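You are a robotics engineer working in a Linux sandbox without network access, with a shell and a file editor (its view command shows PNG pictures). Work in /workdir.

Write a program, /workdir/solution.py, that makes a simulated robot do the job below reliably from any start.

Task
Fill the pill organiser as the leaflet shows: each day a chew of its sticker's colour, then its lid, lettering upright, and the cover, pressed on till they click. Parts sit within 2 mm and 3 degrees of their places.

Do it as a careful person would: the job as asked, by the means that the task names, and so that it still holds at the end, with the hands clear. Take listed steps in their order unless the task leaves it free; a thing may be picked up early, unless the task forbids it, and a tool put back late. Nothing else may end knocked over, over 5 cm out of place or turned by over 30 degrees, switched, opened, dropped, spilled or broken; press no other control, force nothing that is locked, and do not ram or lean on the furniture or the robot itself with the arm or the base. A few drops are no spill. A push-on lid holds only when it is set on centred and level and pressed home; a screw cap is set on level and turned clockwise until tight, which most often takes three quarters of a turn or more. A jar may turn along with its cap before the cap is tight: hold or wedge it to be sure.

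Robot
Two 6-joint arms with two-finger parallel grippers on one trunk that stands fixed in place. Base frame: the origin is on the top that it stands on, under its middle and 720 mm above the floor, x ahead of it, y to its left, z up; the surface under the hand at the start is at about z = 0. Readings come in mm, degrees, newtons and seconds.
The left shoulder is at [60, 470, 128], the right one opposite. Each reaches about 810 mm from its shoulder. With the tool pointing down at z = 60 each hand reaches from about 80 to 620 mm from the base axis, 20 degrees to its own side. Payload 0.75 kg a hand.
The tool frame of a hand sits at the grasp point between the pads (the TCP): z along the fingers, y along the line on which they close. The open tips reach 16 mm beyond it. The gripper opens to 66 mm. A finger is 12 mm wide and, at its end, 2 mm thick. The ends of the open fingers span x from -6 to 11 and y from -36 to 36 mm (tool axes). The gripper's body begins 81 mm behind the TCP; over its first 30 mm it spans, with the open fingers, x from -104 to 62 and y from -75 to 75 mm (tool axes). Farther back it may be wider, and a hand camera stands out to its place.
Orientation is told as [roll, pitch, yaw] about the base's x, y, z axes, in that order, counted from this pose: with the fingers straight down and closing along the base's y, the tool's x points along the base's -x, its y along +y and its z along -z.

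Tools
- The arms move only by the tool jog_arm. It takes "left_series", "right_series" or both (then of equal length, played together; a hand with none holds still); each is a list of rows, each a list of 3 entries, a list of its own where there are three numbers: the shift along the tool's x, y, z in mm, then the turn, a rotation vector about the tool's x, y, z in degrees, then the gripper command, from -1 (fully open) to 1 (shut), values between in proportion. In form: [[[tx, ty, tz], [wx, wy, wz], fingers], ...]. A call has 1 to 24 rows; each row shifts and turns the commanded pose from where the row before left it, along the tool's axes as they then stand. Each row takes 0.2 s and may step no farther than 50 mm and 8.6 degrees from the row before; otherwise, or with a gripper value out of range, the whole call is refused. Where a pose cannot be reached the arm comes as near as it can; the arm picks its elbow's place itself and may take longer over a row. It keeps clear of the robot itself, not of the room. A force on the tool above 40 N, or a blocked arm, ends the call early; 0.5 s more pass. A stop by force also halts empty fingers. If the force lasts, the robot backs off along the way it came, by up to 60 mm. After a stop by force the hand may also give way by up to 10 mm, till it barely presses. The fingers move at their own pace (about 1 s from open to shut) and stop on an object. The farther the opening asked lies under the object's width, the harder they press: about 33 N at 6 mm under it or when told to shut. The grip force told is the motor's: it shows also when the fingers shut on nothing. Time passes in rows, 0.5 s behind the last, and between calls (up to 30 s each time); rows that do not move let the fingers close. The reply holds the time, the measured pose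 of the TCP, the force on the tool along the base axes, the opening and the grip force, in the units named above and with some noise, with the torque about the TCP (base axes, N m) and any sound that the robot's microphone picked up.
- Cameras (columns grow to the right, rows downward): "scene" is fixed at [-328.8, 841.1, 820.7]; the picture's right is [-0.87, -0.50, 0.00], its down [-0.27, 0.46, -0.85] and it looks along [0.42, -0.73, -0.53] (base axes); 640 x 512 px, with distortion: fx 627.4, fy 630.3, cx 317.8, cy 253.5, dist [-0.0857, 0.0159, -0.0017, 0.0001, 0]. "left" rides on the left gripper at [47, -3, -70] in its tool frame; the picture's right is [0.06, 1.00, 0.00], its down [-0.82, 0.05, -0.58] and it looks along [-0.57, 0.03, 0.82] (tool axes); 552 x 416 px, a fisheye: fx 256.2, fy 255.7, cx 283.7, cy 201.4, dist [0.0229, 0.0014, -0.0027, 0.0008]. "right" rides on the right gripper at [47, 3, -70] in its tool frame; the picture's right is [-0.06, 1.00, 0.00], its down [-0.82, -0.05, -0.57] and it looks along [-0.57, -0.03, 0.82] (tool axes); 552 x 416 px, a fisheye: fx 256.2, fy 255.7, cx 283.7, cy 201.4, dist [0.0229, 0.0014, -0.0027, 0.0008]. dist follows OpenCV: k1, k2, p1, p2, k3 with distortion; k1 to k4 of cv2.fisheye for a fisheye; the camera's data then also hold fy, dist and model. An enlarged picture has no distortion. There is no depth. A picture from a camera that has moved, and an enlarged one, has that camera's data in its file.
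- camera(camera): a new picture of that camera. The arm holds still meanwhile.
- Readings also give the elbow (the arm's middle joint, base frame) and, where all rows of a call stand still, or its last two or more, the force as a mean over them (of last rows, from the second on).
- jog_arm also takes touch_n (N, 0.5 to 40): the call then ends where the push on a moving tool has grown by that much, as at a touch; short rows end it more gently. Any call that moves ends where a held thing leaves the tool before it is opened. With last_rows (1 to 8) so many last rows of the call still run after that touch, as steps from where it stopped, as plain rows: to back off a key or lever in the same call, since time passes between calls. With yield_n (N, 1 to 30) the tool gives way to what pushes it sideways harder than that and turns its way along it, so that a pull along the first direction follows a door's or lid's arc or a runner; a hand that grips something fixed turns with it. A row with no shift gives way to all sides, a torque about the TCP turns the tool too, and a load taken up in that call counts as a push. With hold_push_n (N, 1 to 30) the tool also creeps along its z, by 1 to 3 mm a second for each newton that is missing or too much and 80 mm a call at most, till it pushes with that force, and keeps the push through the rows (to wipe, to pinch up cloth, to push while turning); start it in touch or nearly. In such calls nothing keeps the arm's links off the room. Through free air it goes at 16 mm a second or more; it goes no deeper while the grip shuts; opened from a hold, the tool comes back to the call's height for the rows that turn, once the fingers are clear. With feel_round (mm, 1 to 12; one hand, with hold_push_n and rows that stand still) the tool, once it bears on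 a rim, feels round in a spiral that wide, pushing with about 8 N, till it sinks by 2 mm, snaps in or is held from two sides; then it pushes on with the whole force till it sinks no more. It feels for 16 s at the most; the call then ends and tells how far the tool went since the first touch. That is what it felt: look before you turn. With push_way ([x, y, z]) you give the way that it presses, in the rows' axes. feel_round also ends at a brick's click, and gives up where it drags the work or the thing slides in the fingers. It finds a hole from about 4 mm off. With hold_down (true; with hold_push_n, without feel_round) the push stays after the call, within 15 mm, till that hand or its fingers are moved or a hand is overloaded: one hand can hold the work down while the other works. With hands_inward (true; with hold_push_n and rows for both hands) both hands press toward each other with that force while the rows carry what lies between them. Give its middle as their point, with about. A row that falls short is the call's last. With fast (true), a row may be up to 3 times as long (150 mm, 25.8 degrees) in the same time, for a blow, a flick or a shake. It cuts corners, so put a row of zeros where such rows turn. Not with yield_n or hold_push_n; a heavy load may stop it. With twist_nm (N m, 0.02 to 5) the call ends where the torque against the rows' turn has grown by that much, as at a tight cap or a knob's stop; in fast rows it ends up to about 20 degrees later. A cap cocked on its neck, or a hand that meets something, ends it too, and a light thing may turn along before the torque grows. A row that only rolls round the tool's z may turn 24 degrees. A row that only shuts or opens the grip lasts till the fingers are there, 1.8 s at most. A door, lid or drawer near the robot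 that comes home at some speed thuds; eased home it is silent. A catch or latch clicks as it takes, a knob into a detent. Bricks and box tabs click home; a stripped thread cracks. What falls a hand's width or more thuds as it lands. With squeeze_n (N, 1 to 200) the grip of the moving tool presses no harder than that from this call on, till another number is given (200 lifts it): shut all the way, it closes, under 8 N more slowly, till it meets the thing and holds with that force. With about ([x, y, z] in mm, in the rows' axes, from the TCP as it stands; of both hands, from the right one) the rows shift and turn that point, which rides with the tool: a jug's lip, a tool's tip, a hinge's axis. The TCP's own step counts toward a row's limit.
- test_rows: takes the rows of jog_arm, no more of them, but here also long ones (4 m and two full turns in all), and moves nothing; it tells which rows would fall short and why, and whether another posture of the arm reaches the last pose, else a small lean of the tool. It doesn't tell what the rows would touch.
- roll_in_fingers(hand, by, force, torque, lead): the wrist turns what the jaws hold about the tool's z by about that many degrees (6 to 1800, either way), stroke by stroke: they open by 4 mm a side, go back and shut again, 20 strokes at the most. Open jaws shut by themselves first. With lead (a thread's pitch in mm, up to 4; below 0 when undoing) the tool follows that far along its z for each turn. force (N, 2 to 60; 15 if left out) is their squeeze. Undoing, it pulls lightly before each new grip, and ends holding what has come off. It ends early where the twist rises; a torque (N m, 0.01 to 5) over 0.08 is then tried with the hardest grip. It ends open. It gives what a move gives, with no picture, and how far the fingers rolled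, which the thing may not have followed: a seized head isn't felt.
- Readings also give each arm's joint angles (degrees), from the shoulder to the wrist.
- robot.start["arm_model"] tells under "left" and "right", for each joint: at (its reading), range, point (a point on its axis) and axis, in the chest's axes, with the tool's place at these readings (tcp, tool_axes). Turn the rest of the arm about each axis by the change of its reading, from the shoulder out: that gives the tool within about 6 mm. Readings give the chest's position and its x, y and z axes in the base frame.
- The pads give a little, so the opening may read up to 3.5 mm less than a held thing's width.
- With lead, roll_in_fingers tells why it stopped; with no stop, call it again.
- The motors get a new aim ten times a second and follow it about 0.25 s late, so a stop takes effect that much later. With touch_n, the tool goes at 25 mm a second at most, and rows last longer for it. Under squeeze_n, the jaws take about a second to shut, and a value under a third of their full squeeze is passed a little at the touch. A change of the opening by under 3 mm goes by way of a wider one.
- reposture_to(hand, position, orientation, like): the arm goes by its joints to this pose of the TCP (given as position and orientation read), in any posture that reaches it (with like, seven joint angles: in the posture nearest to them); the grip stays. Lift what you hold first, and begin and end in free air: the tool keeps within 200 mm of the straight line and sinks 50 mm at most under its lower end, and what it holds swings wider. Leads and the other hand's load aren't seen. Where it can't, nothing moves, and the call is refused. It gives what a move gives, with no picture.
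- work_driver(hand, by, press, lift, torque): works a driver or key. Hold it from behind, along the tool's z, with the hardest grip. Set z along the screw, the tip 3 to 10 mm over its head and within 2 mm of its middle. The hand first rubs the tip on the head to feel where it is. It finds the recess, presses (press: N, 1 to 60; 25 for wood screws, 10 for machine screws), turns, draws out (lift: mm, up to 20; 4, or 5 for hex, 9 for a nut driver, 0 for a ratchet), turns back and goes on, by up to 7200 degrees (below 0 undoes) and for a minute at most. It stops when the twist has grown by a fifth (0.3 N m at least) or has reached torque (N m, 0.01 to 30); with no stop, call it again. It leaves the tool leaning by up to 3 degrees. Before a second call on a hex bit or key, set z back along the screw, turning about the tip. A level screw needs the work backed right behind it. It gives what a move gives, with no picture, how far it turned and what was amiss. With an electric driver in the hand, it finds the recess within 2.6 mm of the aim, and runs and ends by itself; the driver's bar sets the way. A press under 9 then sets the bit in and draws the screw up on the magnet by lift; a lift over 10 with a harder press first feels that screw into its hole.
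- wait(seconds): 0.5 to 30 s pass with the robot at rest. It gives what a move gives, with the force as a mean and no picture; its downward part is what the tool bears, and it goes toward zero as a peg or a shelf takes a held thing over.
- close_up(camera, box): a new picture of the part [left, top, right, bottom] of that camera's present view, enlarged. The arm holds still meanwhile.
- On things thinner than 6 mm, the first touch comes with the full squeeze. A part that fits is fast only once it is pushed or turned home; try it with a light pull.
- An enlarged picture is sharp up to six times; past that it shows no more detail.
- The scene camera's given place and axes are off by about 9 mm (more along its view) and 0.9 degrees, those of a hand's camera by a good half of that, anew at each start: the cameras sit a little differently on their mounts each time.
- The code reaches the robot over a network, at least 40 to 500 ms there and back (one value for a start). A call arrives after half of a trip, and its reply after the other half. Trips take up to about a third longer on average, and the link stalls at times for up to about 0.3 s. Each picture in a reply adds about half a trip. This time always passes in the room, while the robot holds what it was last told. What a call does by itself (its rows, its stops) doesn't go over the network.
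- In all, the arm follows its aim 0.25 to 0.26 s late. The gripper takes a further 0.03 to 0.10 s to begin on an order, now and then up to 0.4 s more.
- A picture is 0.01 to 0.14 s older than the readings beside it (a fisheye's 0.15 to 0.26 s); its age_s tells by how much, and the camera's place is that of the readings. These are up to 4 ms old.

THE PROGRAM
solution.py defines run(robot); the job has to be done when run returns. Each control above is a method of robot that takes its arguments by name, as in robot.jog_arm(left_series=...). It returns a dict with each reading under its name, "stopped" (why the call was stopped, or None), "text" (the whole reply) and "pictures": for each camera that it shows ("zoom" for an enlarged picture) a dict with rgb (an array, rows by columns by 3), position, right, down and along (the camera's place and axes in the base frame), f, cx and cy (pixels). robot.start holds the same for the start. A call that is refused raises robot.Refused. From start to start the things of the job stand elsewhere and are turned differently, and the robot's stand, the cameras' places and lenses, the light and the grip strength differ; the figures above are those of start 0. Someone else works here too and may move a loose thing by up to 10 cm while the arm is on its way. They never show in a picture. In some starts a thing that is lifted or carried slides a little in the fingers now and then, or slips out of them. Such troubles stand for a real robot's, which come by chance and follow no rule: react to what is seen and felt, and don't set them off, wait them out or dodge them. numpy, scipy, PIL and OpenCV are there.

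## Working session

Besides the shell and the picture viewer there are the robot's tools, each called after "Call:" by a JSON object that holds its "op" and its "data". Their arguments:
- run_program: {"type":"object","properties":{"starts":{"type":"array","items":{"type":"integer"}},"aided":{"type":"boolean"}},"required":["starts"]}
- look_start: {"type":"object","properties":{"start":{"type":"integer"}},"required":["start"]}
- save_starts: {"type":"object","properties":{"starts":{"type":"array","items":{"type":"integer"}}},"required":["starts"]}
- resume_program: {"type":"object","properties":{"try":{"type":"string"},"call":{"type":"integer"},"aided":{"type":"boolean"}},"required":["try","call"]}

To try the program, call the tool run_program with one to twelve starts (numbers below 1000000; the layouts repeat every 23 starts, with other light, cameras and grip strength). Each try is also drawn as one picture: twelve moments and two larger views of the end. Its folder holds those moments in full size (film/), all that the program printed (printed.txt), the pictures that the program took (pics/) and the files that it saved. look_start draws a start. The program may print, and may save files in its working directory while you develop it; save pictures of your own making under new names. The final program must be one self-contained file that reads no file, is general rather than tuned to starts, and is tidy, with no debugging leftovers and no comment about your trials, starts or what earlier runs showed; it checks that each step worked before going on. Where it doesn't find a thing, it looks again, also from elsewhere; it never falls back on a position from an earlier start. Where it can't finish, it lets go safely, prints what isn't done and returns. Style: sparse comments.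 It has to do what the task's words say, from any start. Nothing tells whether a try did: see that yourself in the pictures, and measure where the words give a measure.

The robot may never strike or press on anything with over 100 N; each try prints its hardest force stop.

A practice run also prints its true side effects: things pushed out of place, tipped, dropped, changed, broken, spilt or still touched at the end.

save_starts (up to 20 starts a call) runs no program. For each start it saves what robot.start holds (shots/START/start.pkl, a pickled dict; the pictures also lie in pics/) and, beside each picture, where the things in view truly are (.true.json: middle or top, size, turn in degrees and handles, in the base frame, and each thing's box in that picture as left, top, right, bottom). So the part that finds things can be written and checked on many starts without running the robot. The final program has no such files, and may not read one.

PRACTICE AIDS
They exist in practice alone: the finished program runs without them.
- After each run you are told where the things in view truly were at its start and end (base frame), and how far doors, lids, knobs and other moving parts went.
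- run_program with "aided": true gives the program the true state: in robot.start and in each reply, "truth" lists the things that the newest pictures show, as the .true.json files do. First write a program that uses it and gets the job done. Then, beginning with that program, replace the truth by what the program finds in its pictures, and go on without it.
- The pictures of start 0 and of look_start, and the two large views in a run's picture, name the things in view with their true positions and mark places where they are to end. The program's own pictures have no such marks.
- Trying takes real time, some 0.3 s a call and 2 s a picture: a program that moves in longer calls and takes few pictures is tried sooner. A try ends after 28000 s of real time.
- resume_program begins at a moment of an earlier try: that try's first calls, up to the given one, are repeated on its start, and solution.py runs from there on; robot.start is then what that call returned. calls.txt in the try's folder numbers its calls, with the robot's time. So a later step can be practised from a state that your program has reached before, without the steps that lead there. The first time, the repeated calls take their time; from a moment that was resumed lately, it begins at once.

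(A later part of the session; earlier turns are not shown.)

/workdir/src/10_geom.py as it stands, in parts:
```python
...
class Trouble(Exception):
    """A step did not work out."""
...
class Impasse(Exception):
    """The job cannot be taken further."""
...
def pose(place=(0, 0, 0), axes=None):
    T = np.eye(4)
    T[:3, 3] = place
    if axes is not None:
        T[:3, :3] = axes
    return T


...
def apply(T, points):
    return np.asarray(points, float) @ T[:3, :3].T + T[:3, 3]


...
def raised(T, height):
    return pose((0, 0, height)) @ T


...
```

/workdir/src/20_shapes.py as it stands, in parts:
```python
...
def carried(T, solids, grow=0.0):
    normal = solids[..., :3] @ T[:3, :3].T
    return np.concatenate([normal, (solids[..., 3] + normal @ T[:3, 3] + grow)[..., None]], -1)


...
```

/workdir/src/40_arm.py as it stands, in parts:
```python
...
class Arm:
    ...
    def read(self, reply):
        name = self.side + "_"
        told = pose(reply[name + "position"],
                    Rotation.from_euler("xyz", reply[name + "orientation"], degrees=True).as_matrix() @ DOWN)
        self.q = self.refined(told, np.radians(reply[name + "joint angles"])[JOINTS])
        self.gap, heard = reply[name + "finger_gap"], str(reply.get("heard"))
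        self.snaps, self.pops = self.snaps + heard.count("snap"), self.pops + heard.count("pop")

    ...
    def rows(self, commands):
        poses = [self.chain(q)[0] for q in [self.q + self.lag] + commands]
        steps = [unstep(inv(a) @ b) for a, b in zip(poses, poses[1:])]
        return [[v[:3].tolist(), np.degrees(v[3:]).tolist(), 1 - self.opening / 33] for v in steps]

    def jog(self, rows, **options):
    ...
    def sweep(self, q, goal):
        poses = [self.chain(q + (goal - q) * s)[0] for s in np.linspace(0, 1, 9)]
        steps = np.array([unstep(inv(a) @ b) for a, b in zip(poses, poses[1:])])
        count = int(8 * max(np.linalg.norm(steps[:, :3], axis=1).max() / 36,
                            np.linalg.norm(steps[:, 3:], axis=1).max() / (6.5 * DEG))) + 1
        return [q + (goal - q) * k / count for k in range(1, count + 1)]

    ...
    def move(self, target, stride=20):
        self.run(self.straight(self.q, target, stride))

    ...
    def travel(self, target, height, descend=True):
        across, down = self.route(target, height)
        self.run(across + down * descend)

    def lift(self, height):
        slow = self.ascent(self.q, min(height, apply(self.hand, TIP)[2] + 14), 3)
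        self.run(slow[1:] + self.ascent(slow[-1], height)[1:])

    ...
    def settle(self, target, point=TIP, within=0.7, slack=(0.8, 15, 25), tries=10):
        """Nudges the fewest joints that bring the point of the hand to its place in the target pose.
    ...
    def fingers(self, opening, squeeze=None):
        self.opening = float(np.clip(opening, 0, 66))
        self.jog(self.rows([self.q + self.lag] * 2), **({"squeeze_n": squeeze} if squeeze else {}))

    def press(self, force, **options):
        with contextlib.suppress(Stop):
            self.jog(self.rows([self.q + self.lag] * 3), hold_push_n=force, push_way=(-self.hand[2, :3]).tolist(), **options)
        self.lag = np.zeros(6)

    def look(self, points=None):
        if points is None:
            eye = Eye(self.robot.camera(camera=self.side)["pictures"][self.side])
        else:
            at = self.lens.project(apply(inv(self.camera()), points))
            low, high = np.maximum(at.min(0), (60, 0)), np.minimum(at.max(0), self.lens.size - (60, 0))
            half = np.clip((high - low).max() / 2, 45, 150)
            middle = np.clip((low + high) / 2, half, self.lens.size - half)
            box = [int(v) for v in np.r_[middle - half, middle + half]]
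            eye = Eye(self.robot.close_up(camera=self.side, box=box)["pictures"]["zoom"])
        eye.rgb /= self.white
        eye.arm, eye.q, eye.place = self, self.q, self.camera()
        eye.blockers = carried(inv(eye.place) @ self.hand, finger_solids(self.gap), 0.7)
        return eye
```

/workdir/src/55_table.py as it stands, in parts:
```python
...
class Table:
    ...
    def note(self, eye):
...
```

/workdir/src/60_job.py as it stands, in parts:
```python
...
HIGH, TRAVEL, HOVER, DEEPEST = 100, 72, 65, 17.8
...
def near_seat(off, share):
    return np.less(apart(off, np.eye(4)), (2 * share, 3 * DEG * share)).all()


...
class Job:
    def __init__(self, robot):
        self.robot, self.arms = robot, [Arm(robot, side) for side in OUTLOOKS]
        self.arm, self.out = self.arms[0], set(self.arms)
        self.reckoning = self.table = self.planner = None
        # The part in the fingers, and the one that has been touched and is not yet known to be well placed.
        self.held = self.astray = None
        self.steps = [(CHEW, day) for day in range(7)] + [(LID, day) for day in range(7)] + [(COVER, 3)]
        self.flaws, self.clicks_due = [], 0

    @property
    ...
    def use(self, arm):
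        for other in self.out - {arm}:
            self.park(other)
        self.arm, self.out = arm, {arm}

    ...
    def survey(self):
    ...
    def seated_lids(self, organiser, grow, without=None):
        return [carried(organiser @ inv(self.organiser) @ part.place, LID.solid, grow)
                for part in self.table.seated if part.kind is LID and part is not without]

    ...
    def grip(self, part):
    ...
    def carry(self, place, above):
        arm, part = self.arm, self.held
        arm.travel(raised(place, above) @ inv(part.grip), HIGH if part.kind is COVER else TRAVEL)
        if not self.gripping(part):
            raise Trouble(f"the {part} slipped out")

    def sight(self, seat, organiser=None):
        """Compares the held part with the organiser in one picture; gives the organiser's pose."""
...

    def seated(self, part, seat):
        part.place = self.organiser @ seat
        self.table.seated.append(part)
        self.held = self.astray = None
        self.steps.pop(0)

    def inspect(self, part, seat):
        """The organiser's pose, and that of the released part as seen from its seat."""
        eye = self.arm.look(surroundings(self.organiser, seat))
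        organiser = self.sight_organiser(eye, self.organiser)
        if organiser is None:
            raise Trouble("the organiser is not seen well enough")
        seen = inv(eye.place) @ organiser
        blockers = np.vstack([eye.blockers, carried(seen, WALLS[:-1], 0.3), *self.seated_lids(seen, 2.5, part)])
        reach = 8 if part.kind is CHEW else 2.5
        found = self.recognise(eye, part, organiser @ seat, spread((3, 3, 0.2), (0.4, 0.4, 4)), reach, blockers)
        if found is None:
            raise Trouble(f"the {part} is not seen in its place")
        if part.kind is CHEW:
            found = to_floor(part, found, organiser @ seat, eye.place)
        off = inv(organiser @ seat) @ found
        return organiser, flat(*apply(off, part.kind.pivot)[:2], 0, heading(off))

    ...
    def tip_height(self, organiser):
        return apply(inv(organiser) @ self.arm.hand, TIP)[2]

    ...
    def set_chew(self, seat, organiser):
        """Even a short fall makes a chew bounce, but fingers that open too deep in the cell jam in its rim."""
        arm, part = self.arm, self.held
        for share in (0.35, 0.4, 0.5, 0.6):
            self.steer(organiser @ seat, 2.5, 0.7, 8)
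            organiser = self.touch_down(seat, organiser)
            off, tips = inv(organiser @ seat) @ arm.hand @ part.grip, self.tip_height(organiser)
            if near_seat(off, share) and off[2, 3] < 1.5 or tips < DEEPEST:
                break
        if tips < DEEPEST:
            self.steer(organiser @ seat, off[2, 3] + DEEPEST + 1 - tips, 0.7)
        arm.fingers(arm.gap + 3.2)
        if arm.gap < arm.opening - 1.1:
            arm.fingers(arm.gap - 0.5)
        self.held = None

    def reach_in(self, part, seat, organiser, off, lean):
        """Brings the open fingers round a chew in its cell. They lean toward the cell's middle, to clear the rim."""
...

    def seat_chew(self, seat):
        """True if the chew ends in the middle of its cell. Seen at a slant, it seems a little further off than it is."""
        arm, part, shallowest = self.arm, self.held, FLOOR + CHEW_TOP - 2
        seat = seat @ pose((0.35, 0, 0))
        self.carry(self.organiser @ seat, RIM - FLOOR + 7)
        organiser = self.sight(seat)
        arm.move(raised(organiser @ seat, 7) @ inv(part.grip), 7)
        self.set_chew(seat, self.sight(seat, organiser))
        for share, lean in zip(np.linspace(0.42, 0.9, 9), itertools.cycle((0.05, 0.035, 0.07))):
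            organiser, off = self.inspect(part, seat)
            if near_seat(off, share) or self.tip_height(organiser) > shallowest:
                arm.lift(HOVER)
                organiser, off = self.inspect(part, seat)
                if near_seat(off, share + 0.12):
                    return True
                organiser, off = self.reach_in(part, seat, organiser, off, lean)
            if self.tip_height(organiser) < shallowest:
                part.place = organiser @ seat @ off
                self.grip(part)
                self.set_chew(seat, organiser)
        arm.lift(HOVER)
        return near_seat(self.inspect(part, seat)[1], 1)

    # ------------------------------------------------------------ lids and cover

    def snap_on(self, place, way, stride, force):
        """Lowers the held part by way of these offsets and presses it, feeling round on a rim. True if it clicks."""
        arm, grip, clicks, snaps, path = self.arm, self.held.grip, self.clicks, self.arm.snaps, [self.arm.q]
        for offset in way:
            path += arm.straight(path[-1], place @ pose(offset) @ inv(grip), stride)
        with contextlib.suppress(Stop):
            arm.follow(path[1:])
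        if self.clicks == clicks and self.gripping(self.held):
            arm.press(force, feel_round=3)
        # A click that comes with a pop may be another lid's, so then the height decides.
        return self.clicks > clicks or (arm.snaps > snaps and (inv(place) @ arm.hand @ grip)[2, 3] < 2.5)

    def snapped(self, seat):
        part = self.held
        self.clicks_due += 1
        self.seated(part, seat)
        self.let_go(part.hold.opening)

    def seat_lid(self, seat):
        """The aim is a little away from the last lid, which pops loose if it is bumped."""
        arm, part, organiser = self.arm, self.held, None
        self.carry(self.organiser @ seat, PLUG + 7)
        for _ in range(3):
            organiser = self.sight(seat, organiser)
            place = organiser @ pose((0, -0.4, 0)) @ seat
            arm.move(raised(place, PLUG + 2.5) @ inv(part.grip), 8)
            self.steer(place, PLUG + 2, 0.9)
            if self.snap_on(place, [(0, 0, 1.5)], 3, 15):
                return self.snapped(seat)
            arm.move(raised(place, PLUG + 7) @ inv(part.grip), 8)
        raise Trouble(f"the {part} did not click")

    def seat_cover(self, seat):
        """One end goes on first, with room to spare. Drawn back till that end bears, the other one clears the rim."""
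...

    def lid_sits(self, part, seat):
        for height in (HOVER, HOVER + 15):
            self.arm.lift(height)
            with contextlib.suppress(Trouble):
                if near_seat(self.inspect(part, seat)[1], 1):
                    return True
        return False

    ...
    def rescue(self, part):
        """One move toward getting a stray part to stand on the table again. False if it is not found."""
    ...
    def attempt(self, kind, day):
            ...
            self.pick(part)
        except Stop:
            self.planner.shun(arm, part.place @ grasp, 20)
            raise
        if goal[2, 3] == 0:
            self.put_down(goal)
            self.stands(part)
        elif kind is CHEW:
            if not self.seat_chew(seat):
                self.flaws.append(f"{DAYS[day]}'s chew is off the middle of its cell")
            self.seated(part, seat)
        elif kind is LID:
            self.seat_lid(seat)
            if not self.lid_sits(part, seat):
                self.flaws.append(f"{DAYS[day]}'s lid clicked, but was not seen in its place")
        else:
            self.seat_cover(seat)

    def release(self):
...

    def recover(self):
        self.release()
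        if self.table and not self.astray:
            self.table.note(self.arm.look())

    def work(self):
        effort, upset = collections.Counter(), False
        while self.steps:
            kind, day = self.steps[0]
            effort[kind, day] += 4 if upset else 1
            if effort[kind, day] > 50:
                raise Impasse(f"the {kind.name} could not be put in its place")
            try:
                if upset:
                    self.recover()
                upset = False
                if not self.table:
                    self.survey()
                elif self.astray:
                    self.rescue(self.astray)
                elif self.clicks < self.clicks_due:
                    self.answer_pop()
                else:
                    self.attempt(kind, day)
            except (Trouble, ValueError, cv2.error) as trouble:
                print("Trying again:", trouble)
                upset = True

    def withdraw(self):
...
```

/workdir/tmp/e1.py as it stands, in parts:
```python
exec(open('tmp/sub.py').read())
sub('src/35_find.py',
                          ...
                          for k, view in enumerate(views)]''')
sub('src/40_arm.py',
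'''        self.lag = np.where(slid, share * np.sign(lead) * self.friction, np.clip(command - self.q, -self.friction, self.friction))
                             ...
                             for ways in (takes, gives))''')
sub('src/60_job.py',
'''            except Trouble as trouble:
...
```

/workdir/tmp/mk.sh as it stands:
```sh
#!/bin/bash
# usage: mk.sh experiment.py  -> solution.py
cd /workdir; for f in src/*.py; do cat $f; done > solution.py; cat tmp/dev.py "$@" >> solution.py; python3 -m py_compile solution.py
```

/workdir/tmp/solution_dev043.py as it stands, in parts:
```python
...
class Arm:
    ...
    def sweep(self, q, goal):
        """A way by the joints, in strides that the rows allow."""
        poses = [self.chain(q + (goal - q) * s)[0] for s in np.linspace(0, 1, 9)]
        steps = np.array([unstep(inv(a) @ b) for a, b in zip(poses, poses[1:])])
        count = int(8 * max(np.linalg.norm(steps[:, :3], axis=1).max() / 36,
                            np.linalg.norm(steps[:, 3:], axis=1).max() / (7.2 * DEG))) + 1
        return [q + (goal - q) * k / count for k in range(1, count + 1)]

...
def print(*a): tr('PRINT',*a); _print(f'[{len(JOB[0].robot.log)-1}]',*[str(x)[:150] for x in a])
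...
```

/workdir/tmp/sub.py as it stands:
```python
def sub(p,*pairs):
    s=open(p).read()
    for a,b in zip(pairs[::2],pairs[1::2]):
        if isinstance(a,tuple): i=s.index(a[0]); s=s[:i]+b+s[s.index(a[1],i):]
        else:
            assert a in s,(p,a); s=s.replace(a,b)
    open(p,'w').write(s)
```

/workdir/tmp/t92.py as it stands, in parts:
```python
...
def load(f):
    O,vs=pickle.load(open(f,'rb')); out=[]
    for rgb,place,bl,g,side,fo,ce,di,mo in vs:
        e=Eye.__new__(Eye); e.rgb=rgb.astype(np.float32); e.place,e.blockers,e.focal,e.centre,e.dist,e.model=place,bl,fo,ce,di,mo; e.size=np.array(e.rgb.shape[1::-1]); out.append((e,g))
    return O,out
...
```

```bash
cd /workdir && cat src/55_table.py; grep -n "class Part" -A24 src/35_find.py; cat src/50_world.py
```

```text
# ---------------------------------------------------------------- the table

class Table:
    """The loose and the seated parts, and the room that pictures have shown to be empty."""

    def __init__(self, reckoning):
        self.reckoning, self.parts, self.seated, self.views = reckoning, [], [], []
        self.colours = []

    def solids(self, without=None, organiser=ORGANISER):
        return np.vstack([carried(self.reckoning.organiser, organiser)]
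                         + [carried(part.place, part.kind.solid) for part in self.parts + self.seated if part is not without])

    def twins(self, part):
        known = [(other.kind.hues.get(other.name, np.nan), carried(other.place, other.kind.solid, 3))
                 for other in self.parts + self.seated]
        known += [(CHEW.hues[name], carried(self.reckoning.organiser @ pose(sticker(day)), block(-7, 7, -7, 7, -1, 1)))
                  for day, name in enumerate(self.colours)]
        return np.vstack([WALLS[:0]] + [solid for hue, solid in known if abs(wrap(hue - part.kind.hues[part.name], 360)) < 28])

    def note(self, eye):
        ground = ground_chroma(eye)
        self.views.append((eye, ground))
        for part in [part for part in self.parts if part.kind is not COVER]:
            rgb, seen = eye.colours(apply(part.place, patch((-12, 12), (-12, 12), 10)))
            if seen.all() and bare(rgb, ground).mean() > 0.9 and sharpness(eye, part.place) > 0.3 * part.weight:
                self.parts.remove(part)
        built = carried(self.reckoning.organiser, np.vstack([ORGANISER[:1], block(-16, 40, -132, 132, 0, 48)]))
        for spot in spot_parts(eye):
            if not hidden(apply(spot.place, [spot.kind.pivot]), eye.place[:3, 3], built)[0]:
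                self.merge(spot)

    def merge(self, spot):
        for part in self.parts:
            if np.linalg.norm((part.place - spot.place)[:2, 3]) < (200 if spot.kind is part.kind is COVER else 19):
                if spot.weight > 0.7 * part.weight:
                    part.kind, part.name, part.weight = spot.kind, spot.name, spot.weight
                    ways = spot.kind.alike(spot.place) + [spot.place @ flat(0, 0, 0, np.pi)] * part.bar_read
                    part.place = min(ways, key=lambda place: apart(place, part.place)[1])
                return
        self.parts.append(spot)

    def forget(self, part):
        self.parts = [other for other in self.parts if other is not part]

    def candidates(self, kind, name):
        found = [part for part in self.parts if part.kind is kind and part.name == name]
        best = max([part.weight for part in found], default=0)
        return [part for part in found if part.weight >= min(0.3, best)]

    def risk(self, points, without, organiser=ORGANISER):
        """For each set of points, how near it comes to things and how much of it is in unseen room."""
        gaps = clearance(points, self.solids(without, organiser)).min(1)
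        empty = np.zeros(points.shape[:2], bool)
        for eye, ground in self.views:
            rgb, seen = eye.colours(points)
            empty |= seen & bare(rgb, ground)
        return (6 - gaps).clip(0) ** 2 / 5 + 50 * (gaps < -1) + 15 * (1 - empty.mean(1))

    def free_spots(self, part):
        spots = plan_grid((220, 0), (140, 160), 20, 0).reshape(-1, 3)
        cost = sum(self.risk(spots[:, None] + patch((-size, size), (-size, size), 6, 7), part)
                   for size in part.kind.half.max() + np.array([12, 24, 40]))
        cost += np.linalg.norm(spots - (180, -20, 0), axis=1) / 80
        return spots[np.argsort(cost)[:6]]


139:class Part:
140-    def __init__(self, kind, name, place, weight=1.0):
141-        self.kind, self.name, self.place, self.weight = kind, name, place, weight
142-        self.hold = self.grip = self.lettering = None
143-        self.bar_read = False
144-
145-    def __str__(self):
146-        return f"{self.name} {self.kind.name}"
147-
148-    def colours(self, eye, place):
149-        (x, y), top = self.kind.half, self.kind.top
150-        inside, seen = eye.colours(apply(place, patch((-0.8 * x, 0.8 * x), (-0.75 * y, 0.75 * y), top, 15)))
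151-        outside, around = eye.colours(apply(place, frame(-x - 12, x + 12, -y - 12, y + 12, top / 2, 2)[:, :3]))
152-        if seen.sum() < 20 or around.sum() < 8:
153-            raise Trouble(f"the {self} is out of view")
154-        return inside[seen], outside[around]
155-
156-
157-def paleness(rgb):
158-    return rgb.min(-1) / (rgb.max(-1) + 10)
159-
160-
161-def bar_side(eye, place):
162-    ends = []
163-    for side in (1, -1):
# ---------------------------------------------------------------- self-calibration

class Reckoning:
    """Learns both arms' errors and the organiser's place from things seen standing on the table."""

    def __init__(self, arms, organiser):
        self.arms, self.sightings = arms, []
        self.first = np.r_[np.zeros(2 * len(ARM_DOUBT)), organiser[:2, 3], heading(organiser)]
        self.prior = np.diag(1 / np.r_[ARM_DOUBT, ARM_DOUBT, 40, 40, 10 * DEG] ** 2)
        self.state, self.info, self.pull = self.first, self.prior, np.zeros(len(self.first))
        self.solve()

    def own(self, arm):
        return self.arms.index(arm) * len(ARM_DOUBT) + np.arange(len(ARM_DOUBT))

    def solve(self):
        self.cov = np.linalg.inv(self.info)
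        self.state = self.first + self.cov @ self.pull
        self.organiser = flat(*self.state[-3:-1], 0, self.state[-1])
        for arm in self.arms:
            arm.errors = self.state[self.own(arm)]

    def linear(self, arm, q, seen, pivot, loose):
        """How far the sighting is off its place, and how that changes with the state."""
        def miss(state):
            found = arm.camera(q, state[self.own(arm)]) @ seen
            place = flat(*found[:2, 3], 0, heading(found)) if loose else flat(*state[-3:-1], 0, state[-1])
            return unstep(pose(-pivot) @ inv(place) @ found @ pose(pivot))
        now, slope = miss(self.state), np.zeros((6, len(self.state)))
        for k in [*self.own(arm), -3, -2, -1]:
            slope[:, k] = (miss(self.state + 1e-5 * np.eye(len(self.state))[k]) - now) / 1e-5
        return now, slope

    def learn(self, arm, q, fit, loose=False):
        noise = 2.5 * np.linalg.inv(fit.info + np.diag(1 / spread(50, 50) ** 2)) + np.diag(spread(0.6, 0.18) ** 2)
        sighting = (arm, q, fit.pose, fit.pivot, loose), noise
        if self.add(*sighting, gate=5):
            self.sightings.append(sighting)
            self.solve()
            return True
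        return False

    def add(self, sighting, noise, gate=np.inf):
        rows = slice(2, 5) if sighting[-1] else slice(0, 6)
        miss, slope = (a[rows] for a in self.linear(*sighting))
        noise = noise[rows, rows]
        if miss @ np.linalg.solve(noise + slope @ self.cov @ slope.T, miss) > gate ** 2 * len(miss):
            return False
        weighted = np.linalg.solve(noise, slope).T
        self.info = self.info + weighted @ slope
        self.pull = self.pull + weighted @ (slope @ (self.state - self.first) - miss)
        return True

    def rework(self):
        self.info, self.pull = self.prior, 0 * self.pull
        for sighting in self.sightings:
            self.add(*sighting)
        self.solve()

    def doubt(self, arm, q, place, pivot, loose=False):
        _, slope = self.linear(arm, q, inv(arm.camera(q)) @ place, np.array(pivot, float), loose)
        return np.sqrt(np.diag(slope @ self.cov @ slope.T) + spread(1.0, 0.3) ** 2)
```

```bash
cd /workdir && mkdir -p old/src049 && cp src/*.py old/src049/ && python3 - <<'E'
exec(open('tmp/sub.py').read())
sub('src/35_find.py','self.hold = self.grip = self.lettering = None','self.hold = self.grip = self.lettering = self.seat = self.day = None')
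sub('src/40_arm.py',
('    def press(self, force, **options):','    def look(self'),
'''    def press(self, force, **options):
        """A press that runs its course leaves the command deep in the work. One more push, to a stop, resets it."""
        down = -self.hand[2, :3]
        with contextlib.suppress(Stop):
            self.jog(self.rows([self.q + self.lag] * 3), hold_push_n=force, push_way=down.tolist(), **options)
            self.jog([[(3 * down).tolist(), [0, 0, 0], 1]] * 12, touch_n=8)
        self.lag = np.zeros(6)

''')
sub('src/60_job.py',
'        self.flaws, self.clicks_due = [], 0\n','        self.flaws, self.shaken, self.clicks_due = [], [], 0\n',
('        return [carried(organiser @ inv(self.organiser) @ part.place','                for part in self.table.seated if'),
'        return [carried(organiser @ part.seat, LID.solid, grow)\n',
('    def seated(self, part, seat):','    def inspect('),
'''    def seated(self, part, seat):
        part.seat, part.place, part.day = seat, self.organiser @ seat, self.steps.pop(0)[1]
        self.table.seated.append(part)
        self.held = self.astray = None

    def unseat(self, part):
        self.table.seated.remove(part)
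        self.steps.insert(0, (part.kind, part.day))
        self.astray = part

    def hover(self, part):
        arm, hand = part.hold.arm, self.organiser @ part.seat @ part.hold.grasp
        self.use(arm)
        arm.opening = part.hold.opening
        arm.travel(raised(hand, HOVER - apply(hand, TIP)[2]), TRAVEL)

''',
('    def seat_chew(self, seat):','    # ------------------------------------------------------------ lids and cover'),
'''    def seat_chew(self, seat):
        """Seen at a slant, a chew seems a little further from the camera than it is."""
        arm, part, seat = self.arm, self.held, seat @ pose((0.35, 0, 0))
        self.carry(self.organiser @ seat, RIM - FLOOR + 7)
        organiser = self.sight(seat)
        arm.move(raised(organiser @ seat, 7) @ inv(part.grip), 7)
        self.set_chew(seat, self.sight(seat, organiser))
        self.centre_chew(part, seat, 0.42)

    def centre_chew(self, part, seat, strictest):
        """Sets a chew in its cell again and again, till it is seen to be in the middle."""
        arm, shallowest = self.arm, FLOOR + CHEW_TOP - 2
        for share, lean in zip(np.linspace(strictest, 0.9, 9), itertools.cycle((0.05, 0.035, 0.07))):
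            organiser, off = self.inspect(part, seat)
            if near_seat(off, share) or self.tip_height(organiser) > shallowest:
                arm.lift(HOVER)
                organiser, off = self.inspect(part, seat)
                if near_seat(off, share + 0.12):
                    return self.seated(part, seat)
                organiser, off = self.reach_in(part, seat, organiser, off, lean)
            if self.tip_height(organiser) < shallowest:
                part.place = organiser @ seat @ off
                self.grip(part)
                self.set_chew(seat, organiser)
        arm.lift(HOVER)
        if not near_seat(self.inspect(part, seat)[1], 1):
            self.flaws.append(f"a {part} is off the middle of its cell")
        self.seated(part, seat)

    def check_chew(self, part):
        self.hover(part)
        self.unseat(part)
        self.centre_chew(part, part.seat, 0.6)

''',
('    def snap_on(self','        arm, grip, clicks'),
'''    def snap_on(self, place, way, stride, force):
        """Lowers the held part by way of these offsets and presses it, feeling round on a rim. True if it goes on."""
''',
("        # A click that comes with a pop may be","    def snapped("),
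'''        # A part that is down without a click stays, since pulling at it would lift the organiser and shake the chews.
        off = inv(place) @ arm.hand @ grip
        return self.clicks > clicks or (off[2, 3] < 2.5 and (arm.snaps > snaps or near_seat(off, 1.5)))

''',
'''        raise Trouble(f"the {part} did not click")

    def seat_cover''','''        raise Trouble(f"the {part} did not go on")

    def seat_cover''',
('''            raise Trouble(f"the {part} did not click")
        self.snapped(seat)''','    def lid_sits('),
'''            raise Trouble(f"the {part} did not go on")
        self.snapped(seat)

    def push_home(self, part):
        """Presses a part on with shut fingers. A lid that has come out of its place is put on anew."""
        self.hover(part)
        if part.kind is LID and not self.lid_sits(part, part.seat):
            self.clicks_due -= 1
            return self.unseat(part)
        arm, hand = self.arm, raised(self.organiser @ part.seat @ part.hold.grasp, part.kind.depth + 4)
        arm.fingers(0)
        arm.move(hand, 8)
        arm.settle(hand, within=1.2)
        arm.press(13)
        arm.lift(HOVER)

    def await_click(self, kind):
        """Goes over the parts of this kind, the latest first, till the missing click has come."""
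        for part in [part for part in self.table.seated[::-1] if part.kind is kind]:
            self.push_home(part)
            if self.clicks >= self.clicks_due:
                return
        self.clicks_due = self.clicks
        self.flaws.append("a click was not heard")

''',
('            if not self.seat_chew(seat):','        elif kind is LID:\n            self.seat_lid'),
'            self.seat_chew(seat)\n',
"""            if not self.lid_sits(part, seat):
                self.flaws""","""            if self.clicks >= self.clicks_due and not self.lid_sits(part, seat):
                self.flaws""",
('    def recover(self):','            except (Trouble, ValueError'),
'''    def recover(self):
        self.release()
        if self.astray:
            self.shaken = [part for part in self.table.seated if (LID, part.day) in self.steps]
        elif self.table:
            self.table.note(self.arm.look())

    def work(self):
        effort, upset = collections.Counter(), False
        while self.steps or self.clicks < self.clicks_due:
            effort[len(self.steps)] += 4 if upset else 1
            if effort[len(self.steps)] > 60:
                raise Impasse("too many tries at one step have failed")
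            try:
                if upset:
                    self.recover()
                upset = False
                if not self.table:
                    self.survey()
                elif self.astray:
                    self.rescue(self.astray)
                elif self.clicks < self.clicks_due:
                    self.await_click(LID if self.steps else COVER)
                elif self.shaken and self.steps[0][0] is LID:
                    self.check_chew(self.shaken.pop(0))
                else:
                    self.attempt(*self.steps[0])
''')
E
cat > tmp/hybrid.py <<'E'
class Hybrid:
    def __init__(s,robot,path,n):
        s.r=robot; s.L=pickle.load(open(path,'rb'))[:n+1]; s.start=s.L[0][2]; s.i=1; s.Refused=robot.Refused
    def __getattr__(s,n):
        def f(**k):
            if s.i>=len(s.L): return getattr(s.r,n)(**k)
            m,_,r=s.L[s.i]; s.i+=1
            if m!=n: raise KeyboardInterrupt(f'diverged at {s.i-1}')
            return {**r,'pictures':{c:{**p,'rgb':cv2.imdecode(p['rgb'],1)} for c,p in r['pictures'].items()}}
        return f
_run2=run
def run(robot): _run2(Hybrid(robot,f'/workdir/runs/{HY[0]}/log.pkl',HY[1]))
E
cat > tmp/x.py <<'E'
HY=('049_start100',598)
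_att1=Job.attempt
def _a2(s,kind,day):
    if kind is LID and day==4: raise KeyboardInterrupt
    _att1(s,kind,day)
Job.attempt=_a2
E
tmp/mk.sh tmp/trace.py tmp/audit.py tmp/hybrid.py tmp/x.py; diff old/src049/60_job.py src/60_job.py | head -220
```

```text
41c41
<         self.flaws, self.clicks_due = [], 0
---
>         self.flaws, self.shaken, self.clicks_due = [], [], 0
120c120
<         return [carried(organiser @ inv(self.organiser) @ part.place, LID.solid, grow)
---
>         return [carried(organiser @ part.seat, LID.solid, grow)
310c310
<         part.place = self.organiser @ seat
---
>         part.seat, part.place, part.day = seat, self.organiser @ seat, self.steps.pop(0)[1]
313c313,323
<         self.steps.pop(0)
---
> 
>     def unseat(self, part):
>         self.table.seated.remove(part)
>         self.steps.insert(0, (part.kind, part.day))
>         self.astray = part
> 
>     def hover(self, part):
>         arm, hand = part.hold.arm, self.organiser @ part.seat @ part.hold.grasp
>         self.use(arm)
>         arm.opening = part.hold.opening
>         arm.travel(raised(hand, HOVER - apply(hand, TIP)[2]), TRAVEL)
384,386c394,395
<         """True if the chew ends in the middle of its cell. Seen at a slant, it seems a little further off than it is."""
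<         arm, part, shallowest = self.arm, self.held, FLOOR + CHEW_TOP - 2
<         seat = seat @ pose((0.35, 0, 0))
---
>         """Seen at a slant, a chew seems a little further from the camera than it is."""
>         arm, part, seat = self.arm, self.held, seat @ pose((0.35, 0, 0))
391c400,405
<         for share, lean in zip(np.linspace(0.42, 0.9, 9), itertools.cycle((0.05, 0.035, 0.07))):
---
>         self.centre_chew(part, seat, 0.42)
> 
>     def centre_chew(self, part, seat, strictest):
>         """Sets a chew in its cell again and again, till it is seen to be in the middle."""
>         arm, shallowest = self.arm, FLOOR + CHEW_TOP - 2
>         for share, lean in zip(np.linspace(strictest, 0.9, 9), itertools.cycle((0.05, 0.035, 0.07))):
397c411
<                     return True
---
>                     return self.seated(part, seat)
404c418,425
<         return near_seat(self.inspect(part, seat)[1], 1)
---
>         if not near_seat(self.inspect(part, seat)[1], 1):
>             self.flaws.append(f"a {part} is off the middle of its cell")
>         self.seated(part, seat)
> 
>     def check_chew(self, part):
>         self.hover(part)
>         self.unseat(part)
>         self.centre_chew(part, part.seat, 0.6)
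409c430
<         """Lowers the held part by way of these offsets and presses it, feeling round on a rim. True if it clicks."""
---
>         """Lowers the held part by way of these offsets and presses it, feeling round on a rim. True if it goes on."""
417,418c438,440
<         # A click that comes with a pop may be another lid's, so then the height decides.
<         return self.clicks > clicks or (arm.snaps > snaps and (inv(place) @ arm.hand @ grip)[2, 3] < 2.5)
---
>         # A part that is down without a click stays, since pulling at it would lift the organiser and shake the chews.
>         off = inv(place) @ arm.hand @ grip
>         return self.clicks > clicks or (off[2, 3] < 2.5 and (arm.snaps > snaps or near_seat(off, 1.5)))
438c460
<         raise Trouble(f"the {part} did not click")
---
>         raise Trouble(f"the {part} did not go on")
454c476
<             raise Trouble(f"the {part} did not click")
---
>             raise Trouble(f"the {part} did not go on")
456,457d477
<         if self.clicks < self.clicks_due:
<             self.flaws.append("a lid popped under the cover")
460,479c480,494
<         """Presses a lid on again with shut fingers. One that has come out of its place is put on anew."""
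<         arm, day = part.hold.arm, DAYS.index(part.name)
<         seat, tips = LID.seat(day), raised(part.hold.grasp, LID.depth + 4)
<         self.use(arm)
<         arm.opening = part.hold.opening
<         arm.travel(raised(self.organiser @ seat @ tips, 15), TRAVEL)
<         if self.lid_sits(part, seat):
<             arm.fingers(0)
<             arm.move(self.organiser @ seat @ tips, 8)
<             arm.settle(self.organiser @ seat @ tips, within=1.2)
<             arm.press(15)
<             arm.lift(HOVER)
<         else:
<             self.table.seated.remove(part)
<             self.steps.insert(0, (LID, day))
<             self.astray, self.clicks_due = part, self.clicks_due - 1
< 
<     def answer_pop(self):
<         """Goes over the lids, the latest first, till the one that popped has clicked again."""
<         for part in [part for part in self.table.seated[::-1] if part.kind is LID]:
---
>         """Presses a part on with shut fingers. A lid that has come out of its place is put on anew."""
>         self.hover(part)
>         if part.kind is LID and not self.lid_sits(part, part.seat):
>             self.clicks_due -= 1
>             return self.unseat(part)
>         arm, hand = self.arm, raised(self.organiser @ part.seat @ part.hold.grasp, part.kind.depth + 4)
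>         arm.fingers(0)
>         arm.move(hand, 8)
>         arm.settle(hand, within=1.2)
>         arm.press(13)
>         arm.lift(HOVER)
> 
>     def await_click(self, kind):
>         """Goes over the parts of this kind, the latest first, till the missing click has come."""
>         for part in [part for part in self.table.seated[::-1] if part.kind is kind]:
484c499
<         self.flaws.append("a lid that popped was not heard to click again")
---
>         self.flaws.append("a click was not heard")
593,595c608
<             if not self.seat_chew(seat):
<                 self.flaws.append(f"{DAYS[day]}'s chew is off the middle of its cell")
<             self.seated(part, seat)
---
>             self.seat_chew(seat)
598c611
<             if not self.lid_sits(part, seat):
---
>             if self.clicks >= self.clicks_due and not self.lid_sits(part, seat):
615c628,630
<         if self.table and not self.astray:
---
>         if self.astray:
>             self.shaken = [part for part in self.table.seated if (LID, part.day) in self.steps]
>         elif self.table:
620,624c635,638
<         while self.steps:
<             kind, day = self.steps[0]
<             effort[kind, day] += 4 if upset else 1
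<             if effort[kind, day] > 50:
<                 raise Impasse(f"the {kind.name} could not be put in its place")
---
>         while self.steps or self.clicks < self.clicks_due:
>             effort[len(self.steps)] += 4 if upset else 1
>             if effort[len(self.steps)] > 60:
>                 raise Impasse("too many tries at one step have failed")
634c648,650
<                     self.answer_pop()
---
>                     self.await_click(LID if self.steps else COVER)
>                 elif self.shaken and self.steps[0][0] is LID:
>                     self.check_chew(self.shaken.pop(0))
636c652
<                     self.attempt(kind, day)
---
>                     self.attempt(*self.steps[0])
```

Call:
{"op": "resume_program", "data": {"try": "049_start100", "call": 598, "aided": true}}

```text
start 100: the program ran to its end; ended at 1080 s after 53 calls; force stops 0; side effects: none; picture: runs/052_start100/film.png
truly, at the start (base frame, mm): calcium chew middle [230.0, -111.0, 7.0], turned -171.0 degrees; iron chew middle [312.0, 162.0, 7.0], turned 37.0 degrees; calcium chew middle [388.0, 117.0, 7.0], turned 177.0 degrees; zinc chew middle [367.0, 230.0, 7.0], turned 111.0 degrees; iron chew middle [278.0, 325.0, 7.0], turned -101.0 degrees; calcium chew middle [314.0, 276.0, 7.0], turned 58.0 degrees; zinc chew middle [505.0, 290.0, 7.0], turned -150.0 degrees; monday lid middle [126.0, -293.0, 8.0], turned -13.0 degrees; tuesday lid middle [476.0, -279.0, 8.0], turned 75.0 degrees; wednesday lid middle [369.0, -417.0, 8.0], turned -24.0 degrees; thursday lid middle [497.0, -208.0, 8.0], turned 139.0 degrees; friday lid middle [142.0, -160.0, 8.0], turned 8.0 degrees; saturday lid middle [258.0, -304.0, 8.0], turned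 30.0 degrees; sunday lid middle [225.0, -161.0, 8.0], turned 4.0 degrees; organiser cover middle [469.0, 2.0, 13.0], turned -79.0 degrees; pill organiser middle [318.0, -40.0, 20.0], turned -90.0 degrees
truly, at the end (base frame, mm): calcium chew middle [331.0, -111.0, 16.0], turned -90.0 degrees; iron chew middle [330.0, -75.0, 16.0], turned 0.0 degrees; zinc chew middle [330.0, -147.0, 16.0], turned -180.0 degrees; monday lid middle [330.0, 69.0, 37.0], turned -90.0 degrees; tuesday lid middle [330.0, 33.0, 37.0], turned -90.0 degrees; wednesday lid middle [330.0, -3.0, 37.0], turned -90.0 degrees; thursday lid middle [330.0, -39.0, 37.0], turned -90.0 degrees; friday lid middle [142.0, -160.0, 8.0], turned 8.0 degrees; saturday lid middle [258.0, -304.0, 8.0], turned 30.0 degrees; sunday lid middle [225.0, -161.0, 8.0], turned 4.0 degrees; organiser cover middle [469.0, 2.0, 13.0], turned -79.0 degrees; pill organiser middle [318.0, -39.0, 20.0], turned -90.0 degrees; price ticket middle [230.0, 442.0, 29.0], turned -90.0 degrees; lane divider middle [377.0, 421.0, 30.0], turned -90.0 degrees; lane divider middle [377.0, 457.0, 30.0], turned -90.0 degrees; price ticket middle [230.0, 354.0, 29.0], turned -90.0 degrees
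line 2129, in run
    job.work()
    ~~~~~~~~^^
  File "solution.py", line 2242, in work
    try: _work(s)
         ~~~~~^^^
  File "solution.py", line 2109, in work
    self.attempt(*self.steps[0])
    ~~~~~~~~~~~~^^^^^^^^^^^^^^^^
  File "solution.py", line 2304, in _a2
    if kind is LID and day==4: raise KeyboardInterrupt
                               ^^^^^^^^^^^^^^^^^^^^^^^
KeyboardInterrupt

i0:1.6/0.4 c0:1.8/0.4 i0:1.6/0.3 i0:0.3/0.4 c0:0.2/0.6 i1:0.2/0.0 c1:0.4/0.0 i2:0.8/0.1 c2:0.9/0.0 i3:1.1/0.3 i3:1.7/0.0 c3:1.8/0.0 i3:1.7/0.2 i3:1.0/0.8 c3:1.1/0.7 i4:0.8/0.0 c4:0.7/0.0 i5:0.6/0.5 c5:0.9/0.6 i6:0.6/0.2 c6:0.3/0.2 left 4 calls 652 clock 1079.4 real 184 MB 537
```

```bash
cd /workdir && awk -F'[][]' '$2>=598' runs/052_start100/trace.txt | cut -c1-170 | grep -v "  org\|measure"; python3 - <<'E'
import pickle
L=pickle.load(open('runs/052_start100/log.pkl','rb'))
for i in range(598,618):
    n,k,r=L[i]; s='right'
    if n=='jog_arm': print(i,{a:b for a,b in k.items() if 'series' not in a and a!='push_way'},len(k.get(s+'_series',[])),r.get('clock'),r.get(s+'_position'),r.get(s+'_contact_force'),r.get(s+'_mean force'),r.get(s+'_finger_gap'),r.get('heard'),str(r.get('stopped'))[30:70])
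E
```

```text
[600]   EVENT None stopped in row 2 (right hand): the force on the tool changed by as much as was asked; the commanded pose now lies on the row's lin
[600]   SNAP True Wednesday lid [-1.1  0.9 -0.1  0.4  0.8 -0.5]
[600] DONE lid 2
[601]   fingers 61.0 gap 61.0 moved [-0.2  0.5 -0.2 -0.2 -0.1  0.1] elbow 58
[605] SEEN Wednesday lid 2 [-1.2 -0.3  0.   0.   0.   0. ] truth [ 0.  0. 38.] yaw 0 tilt 0
[606]   fingers 0.0 gap 0.0 moved [-0.5 -0.2 -1.5  0.1 -0.1 -0. ] elbow 54
[609]   settle 1.04
[610]   EVENT snap None
[611]   EVENT None stopped in row 4 (right hand): the force on the tool changed by as much as was asked; the commanded pose now lies on the row's lin
[612] PUSHED Wednesday lid 3 3
[615]   settle 1.6
[616] AUDIT 3 3 green chew last [-0.  -0.8] top [ 0.2 -0.4] 0.92 yaw 1.4 truth [0. 0.] [318.0, -39.0] cam [ -2.5  -1.6 149.6]
[618]   settle 0.72
[619] AUDIT 3 4 brown chew last [-0.7  0.3] top [-0.5  0.2] 0.93 yaw 0.2 truth [-1.  0.] [318.0, -39.0] cam [ -0.7  -0.3 150.3]
[622]   settle 2.26
[623] AUDIT 3 5 pink chew last [-0.4 -0.5] top [ 0.3 -0.3] 0.8 yaw 0.6 truth [0. 0.] [318.0, -39.0] cam [ -2.1   1.2 149.2]
[625]   settle 1.46
[626] AUDIT 3 6 green chew last [ 0.3 -0.5] top [-0.   0.4] 0.93 yaw 0.2 truth [0. 0.] [318.0, -39.0] cam [ -0.1  -0.7 150.7]
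[626] PLAN Thursday lid right (np.False_, 0) [ 495.8 -210.8  138.4] -> [329.8 -42.6  29.  -90.5]
[635]   settle 1.29
[639]   settle 0.48
[640]   fingers 0.0 gap 47.1 moved [-0.3  1.  -0.3 -0.2  0.   0.3] elbow 75
[640]   grip Thursday lid 47.1 [-0.3  0.   0.2  0.  -0.4  0. ]
[643]   on seat [ 2.2 -0.4 13.2  1.  -0.4 -0. ]
[645]   settle 0.84
[647]   SNAP True Thursday lid [ 0.2  0.1  0.5  0.  -0.1  0.1]
[647] DONE lid 3
[648]   fingers 61.0 gap 61.0 moved [-0.2 -0.1 -0.2  0.  -0.   0. ] elbow 73
[651] SEEN Thursday lid 3 [ 0.5 -0.2  0.   0.   0.   0. ] truth [ 0.  0. 37.] yaw 0 tilt 0
598 {} 3 938.4 [326.2, 5.5, 57.2] [3.4, 3.4, 4.2] None 47.1 None 
599 {'hold_push_n': 15, 'feel_round': 3} 3 985.6 [326.2, 6.4, 54.2] [-5.4, -12.8, 10.3] [0.7, 0.17, 11.06] 47.1 None 
600 {'touch_n': 8} 12 986.8 [326.5, 6.3, 54.5] [-4.2, -6.5, 0.1] None 47.1 None  the force on the tool changed by as muc
601 {} 2 988.5 [326.0, 6.5, 54.7] [-2.0, -3.5, -0.9] [-2.72, -5.16, -1.12] 61.0 None 
602 {} 9 991.0 [326.8, 6.8, 77.4] [3.9, 8.2, -3.7] None 61.0 None 
603 {} 6 992.8 [325.6, 2.3, 73.3] [4.3, 9.6, 2.8] None 61.0 None 
604 {} 6 994.7 [326.2, 3.4, 86.5] [0.8, 1.6, -6.2] None 61.0 None 
606 {} 2 997.8 [326.4, 3.9, 88.0] [2.7, 4.4, -3.8] [2.05, 3.42, -4.24] 0.0 None 
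607 {} 7 999.9 [326.5, 4.2, 63.1] [-0.1, 0.2, 3.4] None 0.0 None 
608 {} 5 1001.6 [326.4, 4.5, 62.2] [2.3, 4.6, 1.2] None 0.0 None 
609 {} 5 1003.2 [326.9, 3.6, 62.7] [6.4, 11.3, -0.2] None 0.0 None 
610 {'hold_push_n': 13} 3 1004.5 [328.6, 5.9, 60.5] [3.1, 5.2, 10.3] [4.78, 9.12, 5.28] 0.0 snap 
611 {'touch_n': 8} 12 1006.0 [327.9, 5.0, 61.3] [-7.2, -11.4, -1.8] None 0.0 None  the force on the tool changed by as muc
612 {} 9 1008.5 [328.1, 5.0, 79.6] [-1.3, -2.3, -4.6] None 0.0 None 
613 {} 24 1014.0 [324.7, -38.6, 78.3] [8.8, 11.4, -1.6] None 65.7 None 
614 {} 10 1016.6 [321.0, -55.7, 67.4] [0.7, 0.9, 4.4] None 65.7 None 
615 {} 5 1018.3 [321.0, -55.8, 66.8] [-3.2, -2.3, -0.3] None 65.7 None 
617 {} 6 1020.7 [324.0, -90.8, 68.3] [0.9, 0.8, 4.4] None 65.7 None 
```

```bash
cd /workdir && echo "HY=('048_start93',672)" > tmp/x.py && tmp/mk.sh tmp/trace.py tmp/audit.py tmp/hybrid.py tmp/x.py && python3 - <<'E'
exec(open('tmp/sub.py').read())
sub('solution.py','(6.5 * DEG))) + 1','(7.2 * DEG))) + 1','(0.35, 0.4, 0.5, 0.6)','[0.55]*4','seat @ pose((0.35, 0, 0))','seat','seat, 0.42)','seat, 0.6)','strictest, 0.9, 9','strictest, 0.92, 9','share + 0.12','max(share,0.8)')
E
```

```text
(no output)
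```

Call:
{"op": "resume_program", "data": {"try": "048_start93", "call": 672, "aided": true}}

```text
start 93: the program ran to its end; ended at 1124 s after 7 calls; force stops 0; side effects: none; picture: runs/053_start93/film.png
truly, at the start (base frame, mm): calcium chew middle [414.0, 141.0, 7.0], turned 129.0 degrees; iron chew middle [479.0, 79.0, 7.0], turned -35.0 degrees; calcium chew middle [250.0, 106.0, 7.0], turned 116.0 degrees; zinc chew middle [328.0, 137.0, 7.0], turned -13.0 degrees; iron chew middle [298.0, 90.0, 7.0], turned 137.0 degrees; calcium chew middle [164.0, 64.0, 7.0], turned -97.0 degrees; zinc chew middle [283.0, 249.0, 7.0], turned -161.0 degrees; monday lid middle [516.0, -401.0, 8.0], turned 30.0 degrees; tuesday lid middle [203.0, -277.0, 8.0], turned 90.0 degrees; wednesday lid middle [403.0, -488.0, 8.0], turned -127.0 degrees; thursday lid middle [366.0, -322.0, 8.0], turned 23.0 degrees; friday lid middle [122.0, -92.0, 8.0], turned -55.0 degrees; saturday lid middle [264.0, -370.0, 8.0], turned -128.0 degrees; sunday lid middle [188.0, -446.0, 8.0], turned -122.0 degrees; organiser cover middle [463.0, -138.0, 13.0], turned -82.0 degrees; pill organiser middle [318.0, -90.0, 20.0], turned -90.0 degrees
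truly, at the end (base frame, mm): calcium chew middle [329.0, 19.0, 16.0], turned 180.0 degrees; iron chew middle [329.0, -126.0, 16.0], turned -1.0 degrees; calcium chew middle [330.0, -162.0, 16.0], turned -91.0 degrees; zinc chew middle [329.0, -89.0, 16.0], turned 180.0 degrees; iron chew middle [329.0, -17.0, 16.0], turned -89.0 degrees; calcium chew middle [329.0, -53.0, 16.0], turned -89.0 degrees; zinc chew middle [329.0, -197.0, 16.0], turned -90.0 degrees; monday lid middle [329.0, 19.0, 37.0], turned -90.0 degrees; tuesday lid middle [329.0, -17.0, 37.0], turned -90.0 degrees; wednesday lid middle [329.0, -53.0, 37.0], turned -90.0 degrees; thursday lid middle [329.0, -89.0, 37.0], turned -90.0 degrees; friday lid middle [329.0, -125.0, 37.0], turned -90.0 degrees; saturday lid middle [329.0, -161.0, 37.0], turned -90.0 degrees; sunday lid middle [329.0, -197.0, 37.0], turned -90.0 degrees; organiser cover middle [329.0, -89.0, 35.0], turned -90.0 degrees; price ticket middle [230.0, 392.0, 29.0], turned -90.0 degrees
[679] The organiser is filled and closed.
i0:0.6/0.1 c0:0.6/0.3 i1:0.2/0.2 c1:0.4/0.7 i2:0.2/0.4 c2:0.5/0.8 i3:0.3/0.5 c3:0.4/0.1 i4:0.5/0.2 c4:0.6/0.6 i5:1.6/0.5 i5:0.8/0.1 c5:0.7/0.4 i6:0.3/0.0 c6:0.6/0.4 left 0 calls 680 clock 1123.7 real 172 MB 549
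```

```bash
cd /workdir && awk -F'[][]' '$2>=670' runs/053_start93/trace.txt | cut -c1-170 | grep -v "  org\|measure"; python3 - <<'E'
import pickle
L=pickle.load(open('runs/053_start93/log.pkl','rb'))
for i in range(672,len(L)):
    n,k,r=L[i]; s='right' if 'right_series' in k else 'left'
    if n=='jog_arm': print(i,{a:b for a,b in k.items() if 'series' not in a and a!='push_way'},len(k.get(s+'_series',[])),r.get('clock'),r.get(s+'_position'),r.get(s+'_contact_force'),r.get(s+'_mean force'),r.get(s+'_finger_gap'),r.get('heard'),str(r.get('stopped'))[30:70])
E
```

```text
[671]   settle 0.49
[674]   EVENT snap stopped in row 4 (right hand): the force on the tool changed by as much as was asked; the commanded pose now lies on the row's lin
[674]   SNAP True clear cover [-1.1 -1.5 -2.4  1.1  0.6  0.4]
[674] DONE cover 3
[675]   fingers 66.0 gap 65.9 moved [-0.3 -0.2 -0.1  0.1 -0.1  0.1] elbow 87
[679] PRINT The organiser is filled and closed.
672 {} 16 1063.0 [330.5, -87.1, 53.0] [-5.4, -9.7, 0.3] None 54.6 None 
673 {'hold_push_n': 20, 'feel_round': 3} 3 1110.4 [328.7, -85.2, 48.8] [0.0, 0.7, 12.8] [-1.26, -3.54, 10.32] 54.6 None 
674 {'touch_n': 8} 12 1111.9 [328.6, -85.9, 48.1] [-2.7, -3.5, -1.5] None 54.6 snap  the force on the tool changed by as muc
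675 {} 2 1113.1 [328.4, -86.2, 48.2] [-2.1, -3.5, -0.7] [-2.86, -4.42, -1.23] 65.9 None 
676 {} 9 1115.6 [329.0, -84.8, 78.1] [0.3, 0.8, -5.2] None 65.9 None 
677 {} 4 1117.0 [329.1, -84.9, 79.6] [1.5, 1.6, -6.0] None 65.9 None 
678 {} 10 1119.7 [330.7, -85.8, 124.5] [0.8, 1.4, -5.0] None 65.9 None 
679 {} 17 1123.7 [305.9, -422.6, 252.5] [7.5, 1.8, 2.6] None 65.9 None 
```

```bash
cd /workdir && cat >> solution.py <<'E'
_pr=Arm.press
def _p2(s,force,**k):
    if len(s.robot.log)>670 and k:
        with contextlib.suppress(Stop): s.jog(s.rows([s.q+s.lag]*3),hold_push_n=3,push_way=(-s.hand[2,:3]).tolist()); s.jog([[(-3*s.hand[2,:3]).tolist(),[0,0,0],1]]*12,touch_n=1)
    else: _pr(s,force,**k)
Arm.press=_p2
E
```

```text
(no output)
```

Call:
{"op": "resume_program", "data": {"try": "048_start93", "call": 672, "aided": true}}

```text
start 93: the program ran to its end; ended at 1119 s after 14 calls; force stops 0; side effects: none; picture: runs/054_start93/film.png
truly, at the start (base frame, mm): calcium chew middle [414.0, 141.0, 7.0], turned 129.0 degrees; iron chew middle [479.0, 79.0, 7.0], turned -35.0 degrees; calcium chew middle [250.0, 106.0, 7.0], turned 116.0 degrees; zinc chew middle [328.0, 137.0, 7.0], turned -13.0 degrees; iron chew middle [298.0, 90.0, 7.0], turned 137.0 degrees; calcium chew middle [164.0, 64.0, 7.0], turned -97.0 degrees; zinc chew middle [283.0, 249.0, 7.0], turned -161.0 degrees; monday lid middle [516.0, -401.0, 8.0], turned 30.0 degrees; tuesday lid middle [203.0, -277.0, 8.0], turned 90.0 degrees; wednesday lid middle [403.0, -488.0, 8.0], turned -127.0 degrees; thursday lid middle [366.0, -322.0, 8.0], turned 23.0 degrees; friday lid middle [122.0, -92.0, 8.0], turned -55.0 degrees; saturday lid middle [264.0, -370.0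, 8.0], turned -128.0 degrees; sunday lid middle [188.0, -446.0, 8.0], turned -122.0 degrees; organiser cover middle [463.0, -138.0, 13.0], turned -82.0 degrees; pill organiser middle [318.0, -90.0, 20.0], turned -90.0 degrees
truly, at the end (base frame, mm): monday lid middle [330.0, 19.0, 37.0], turned -90.0 degrees; tuesday lid middle [331.0, -17.0, 37.0], turned -90.0 degrees; wednesday lid middle [331.0, -53.0, 37.0], turned -90.0 degrees; thursday lid middle [331.0, -89.0, 37.0], turned -90.0 degrees; friday lid middle [331.0, -125.0, 37.0], turned -90.0 degrees; saturday lid middle [331.0, -161.0, 37.0], turned -90.0 degrees; sunday lid middle [331.0, -197.0, 37.0], turned -90.0 degrees; organiser cover middle [331.0, -89.0, 35.0], turned -90.0 degrees; price ticket middle [230.0, 392.0, 29.0], turned -90.0 degrees; lane divider middle [377.0, 443.0, 30.0], turned -90.0 degrees; price ticket middle [230.0, 480.0, 29.0], turned -90.0 degrees; lane divider middle [377.0, 407.0, 30.0], turned -90.0 degrees; lane divider middle [377.0, 479.0, 30.0], turned -90.0 degrees; lane divider middle [377.0, 371.0, 30.0], turned -90.0 degrees; ticket holder middle [230.0, 392.0, 8.0], turned -90.0 degrees; divider holder middle [377.0, 425.0, 10.0], turned -90.0 degrees
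[686] The organiser is filled and closed.
i0:0.6/0.1 c0:0.6/0.3 i1:0.2/0.2 c1:0.4/0.7 i2:0.2/0.4 c2:0.5/0.8 i3:0.3/0.5 c3:0.4/0.1 i4:0.5/0.2 c4:0.6/0.6 i5:1.6/0.5 i5:0.8/0.1 c5:0.7/0.4 i6:0.3/0.0 c6:0.6/0.4 left 0 calls 687 clock 1118.7 real 156 MB 548
```

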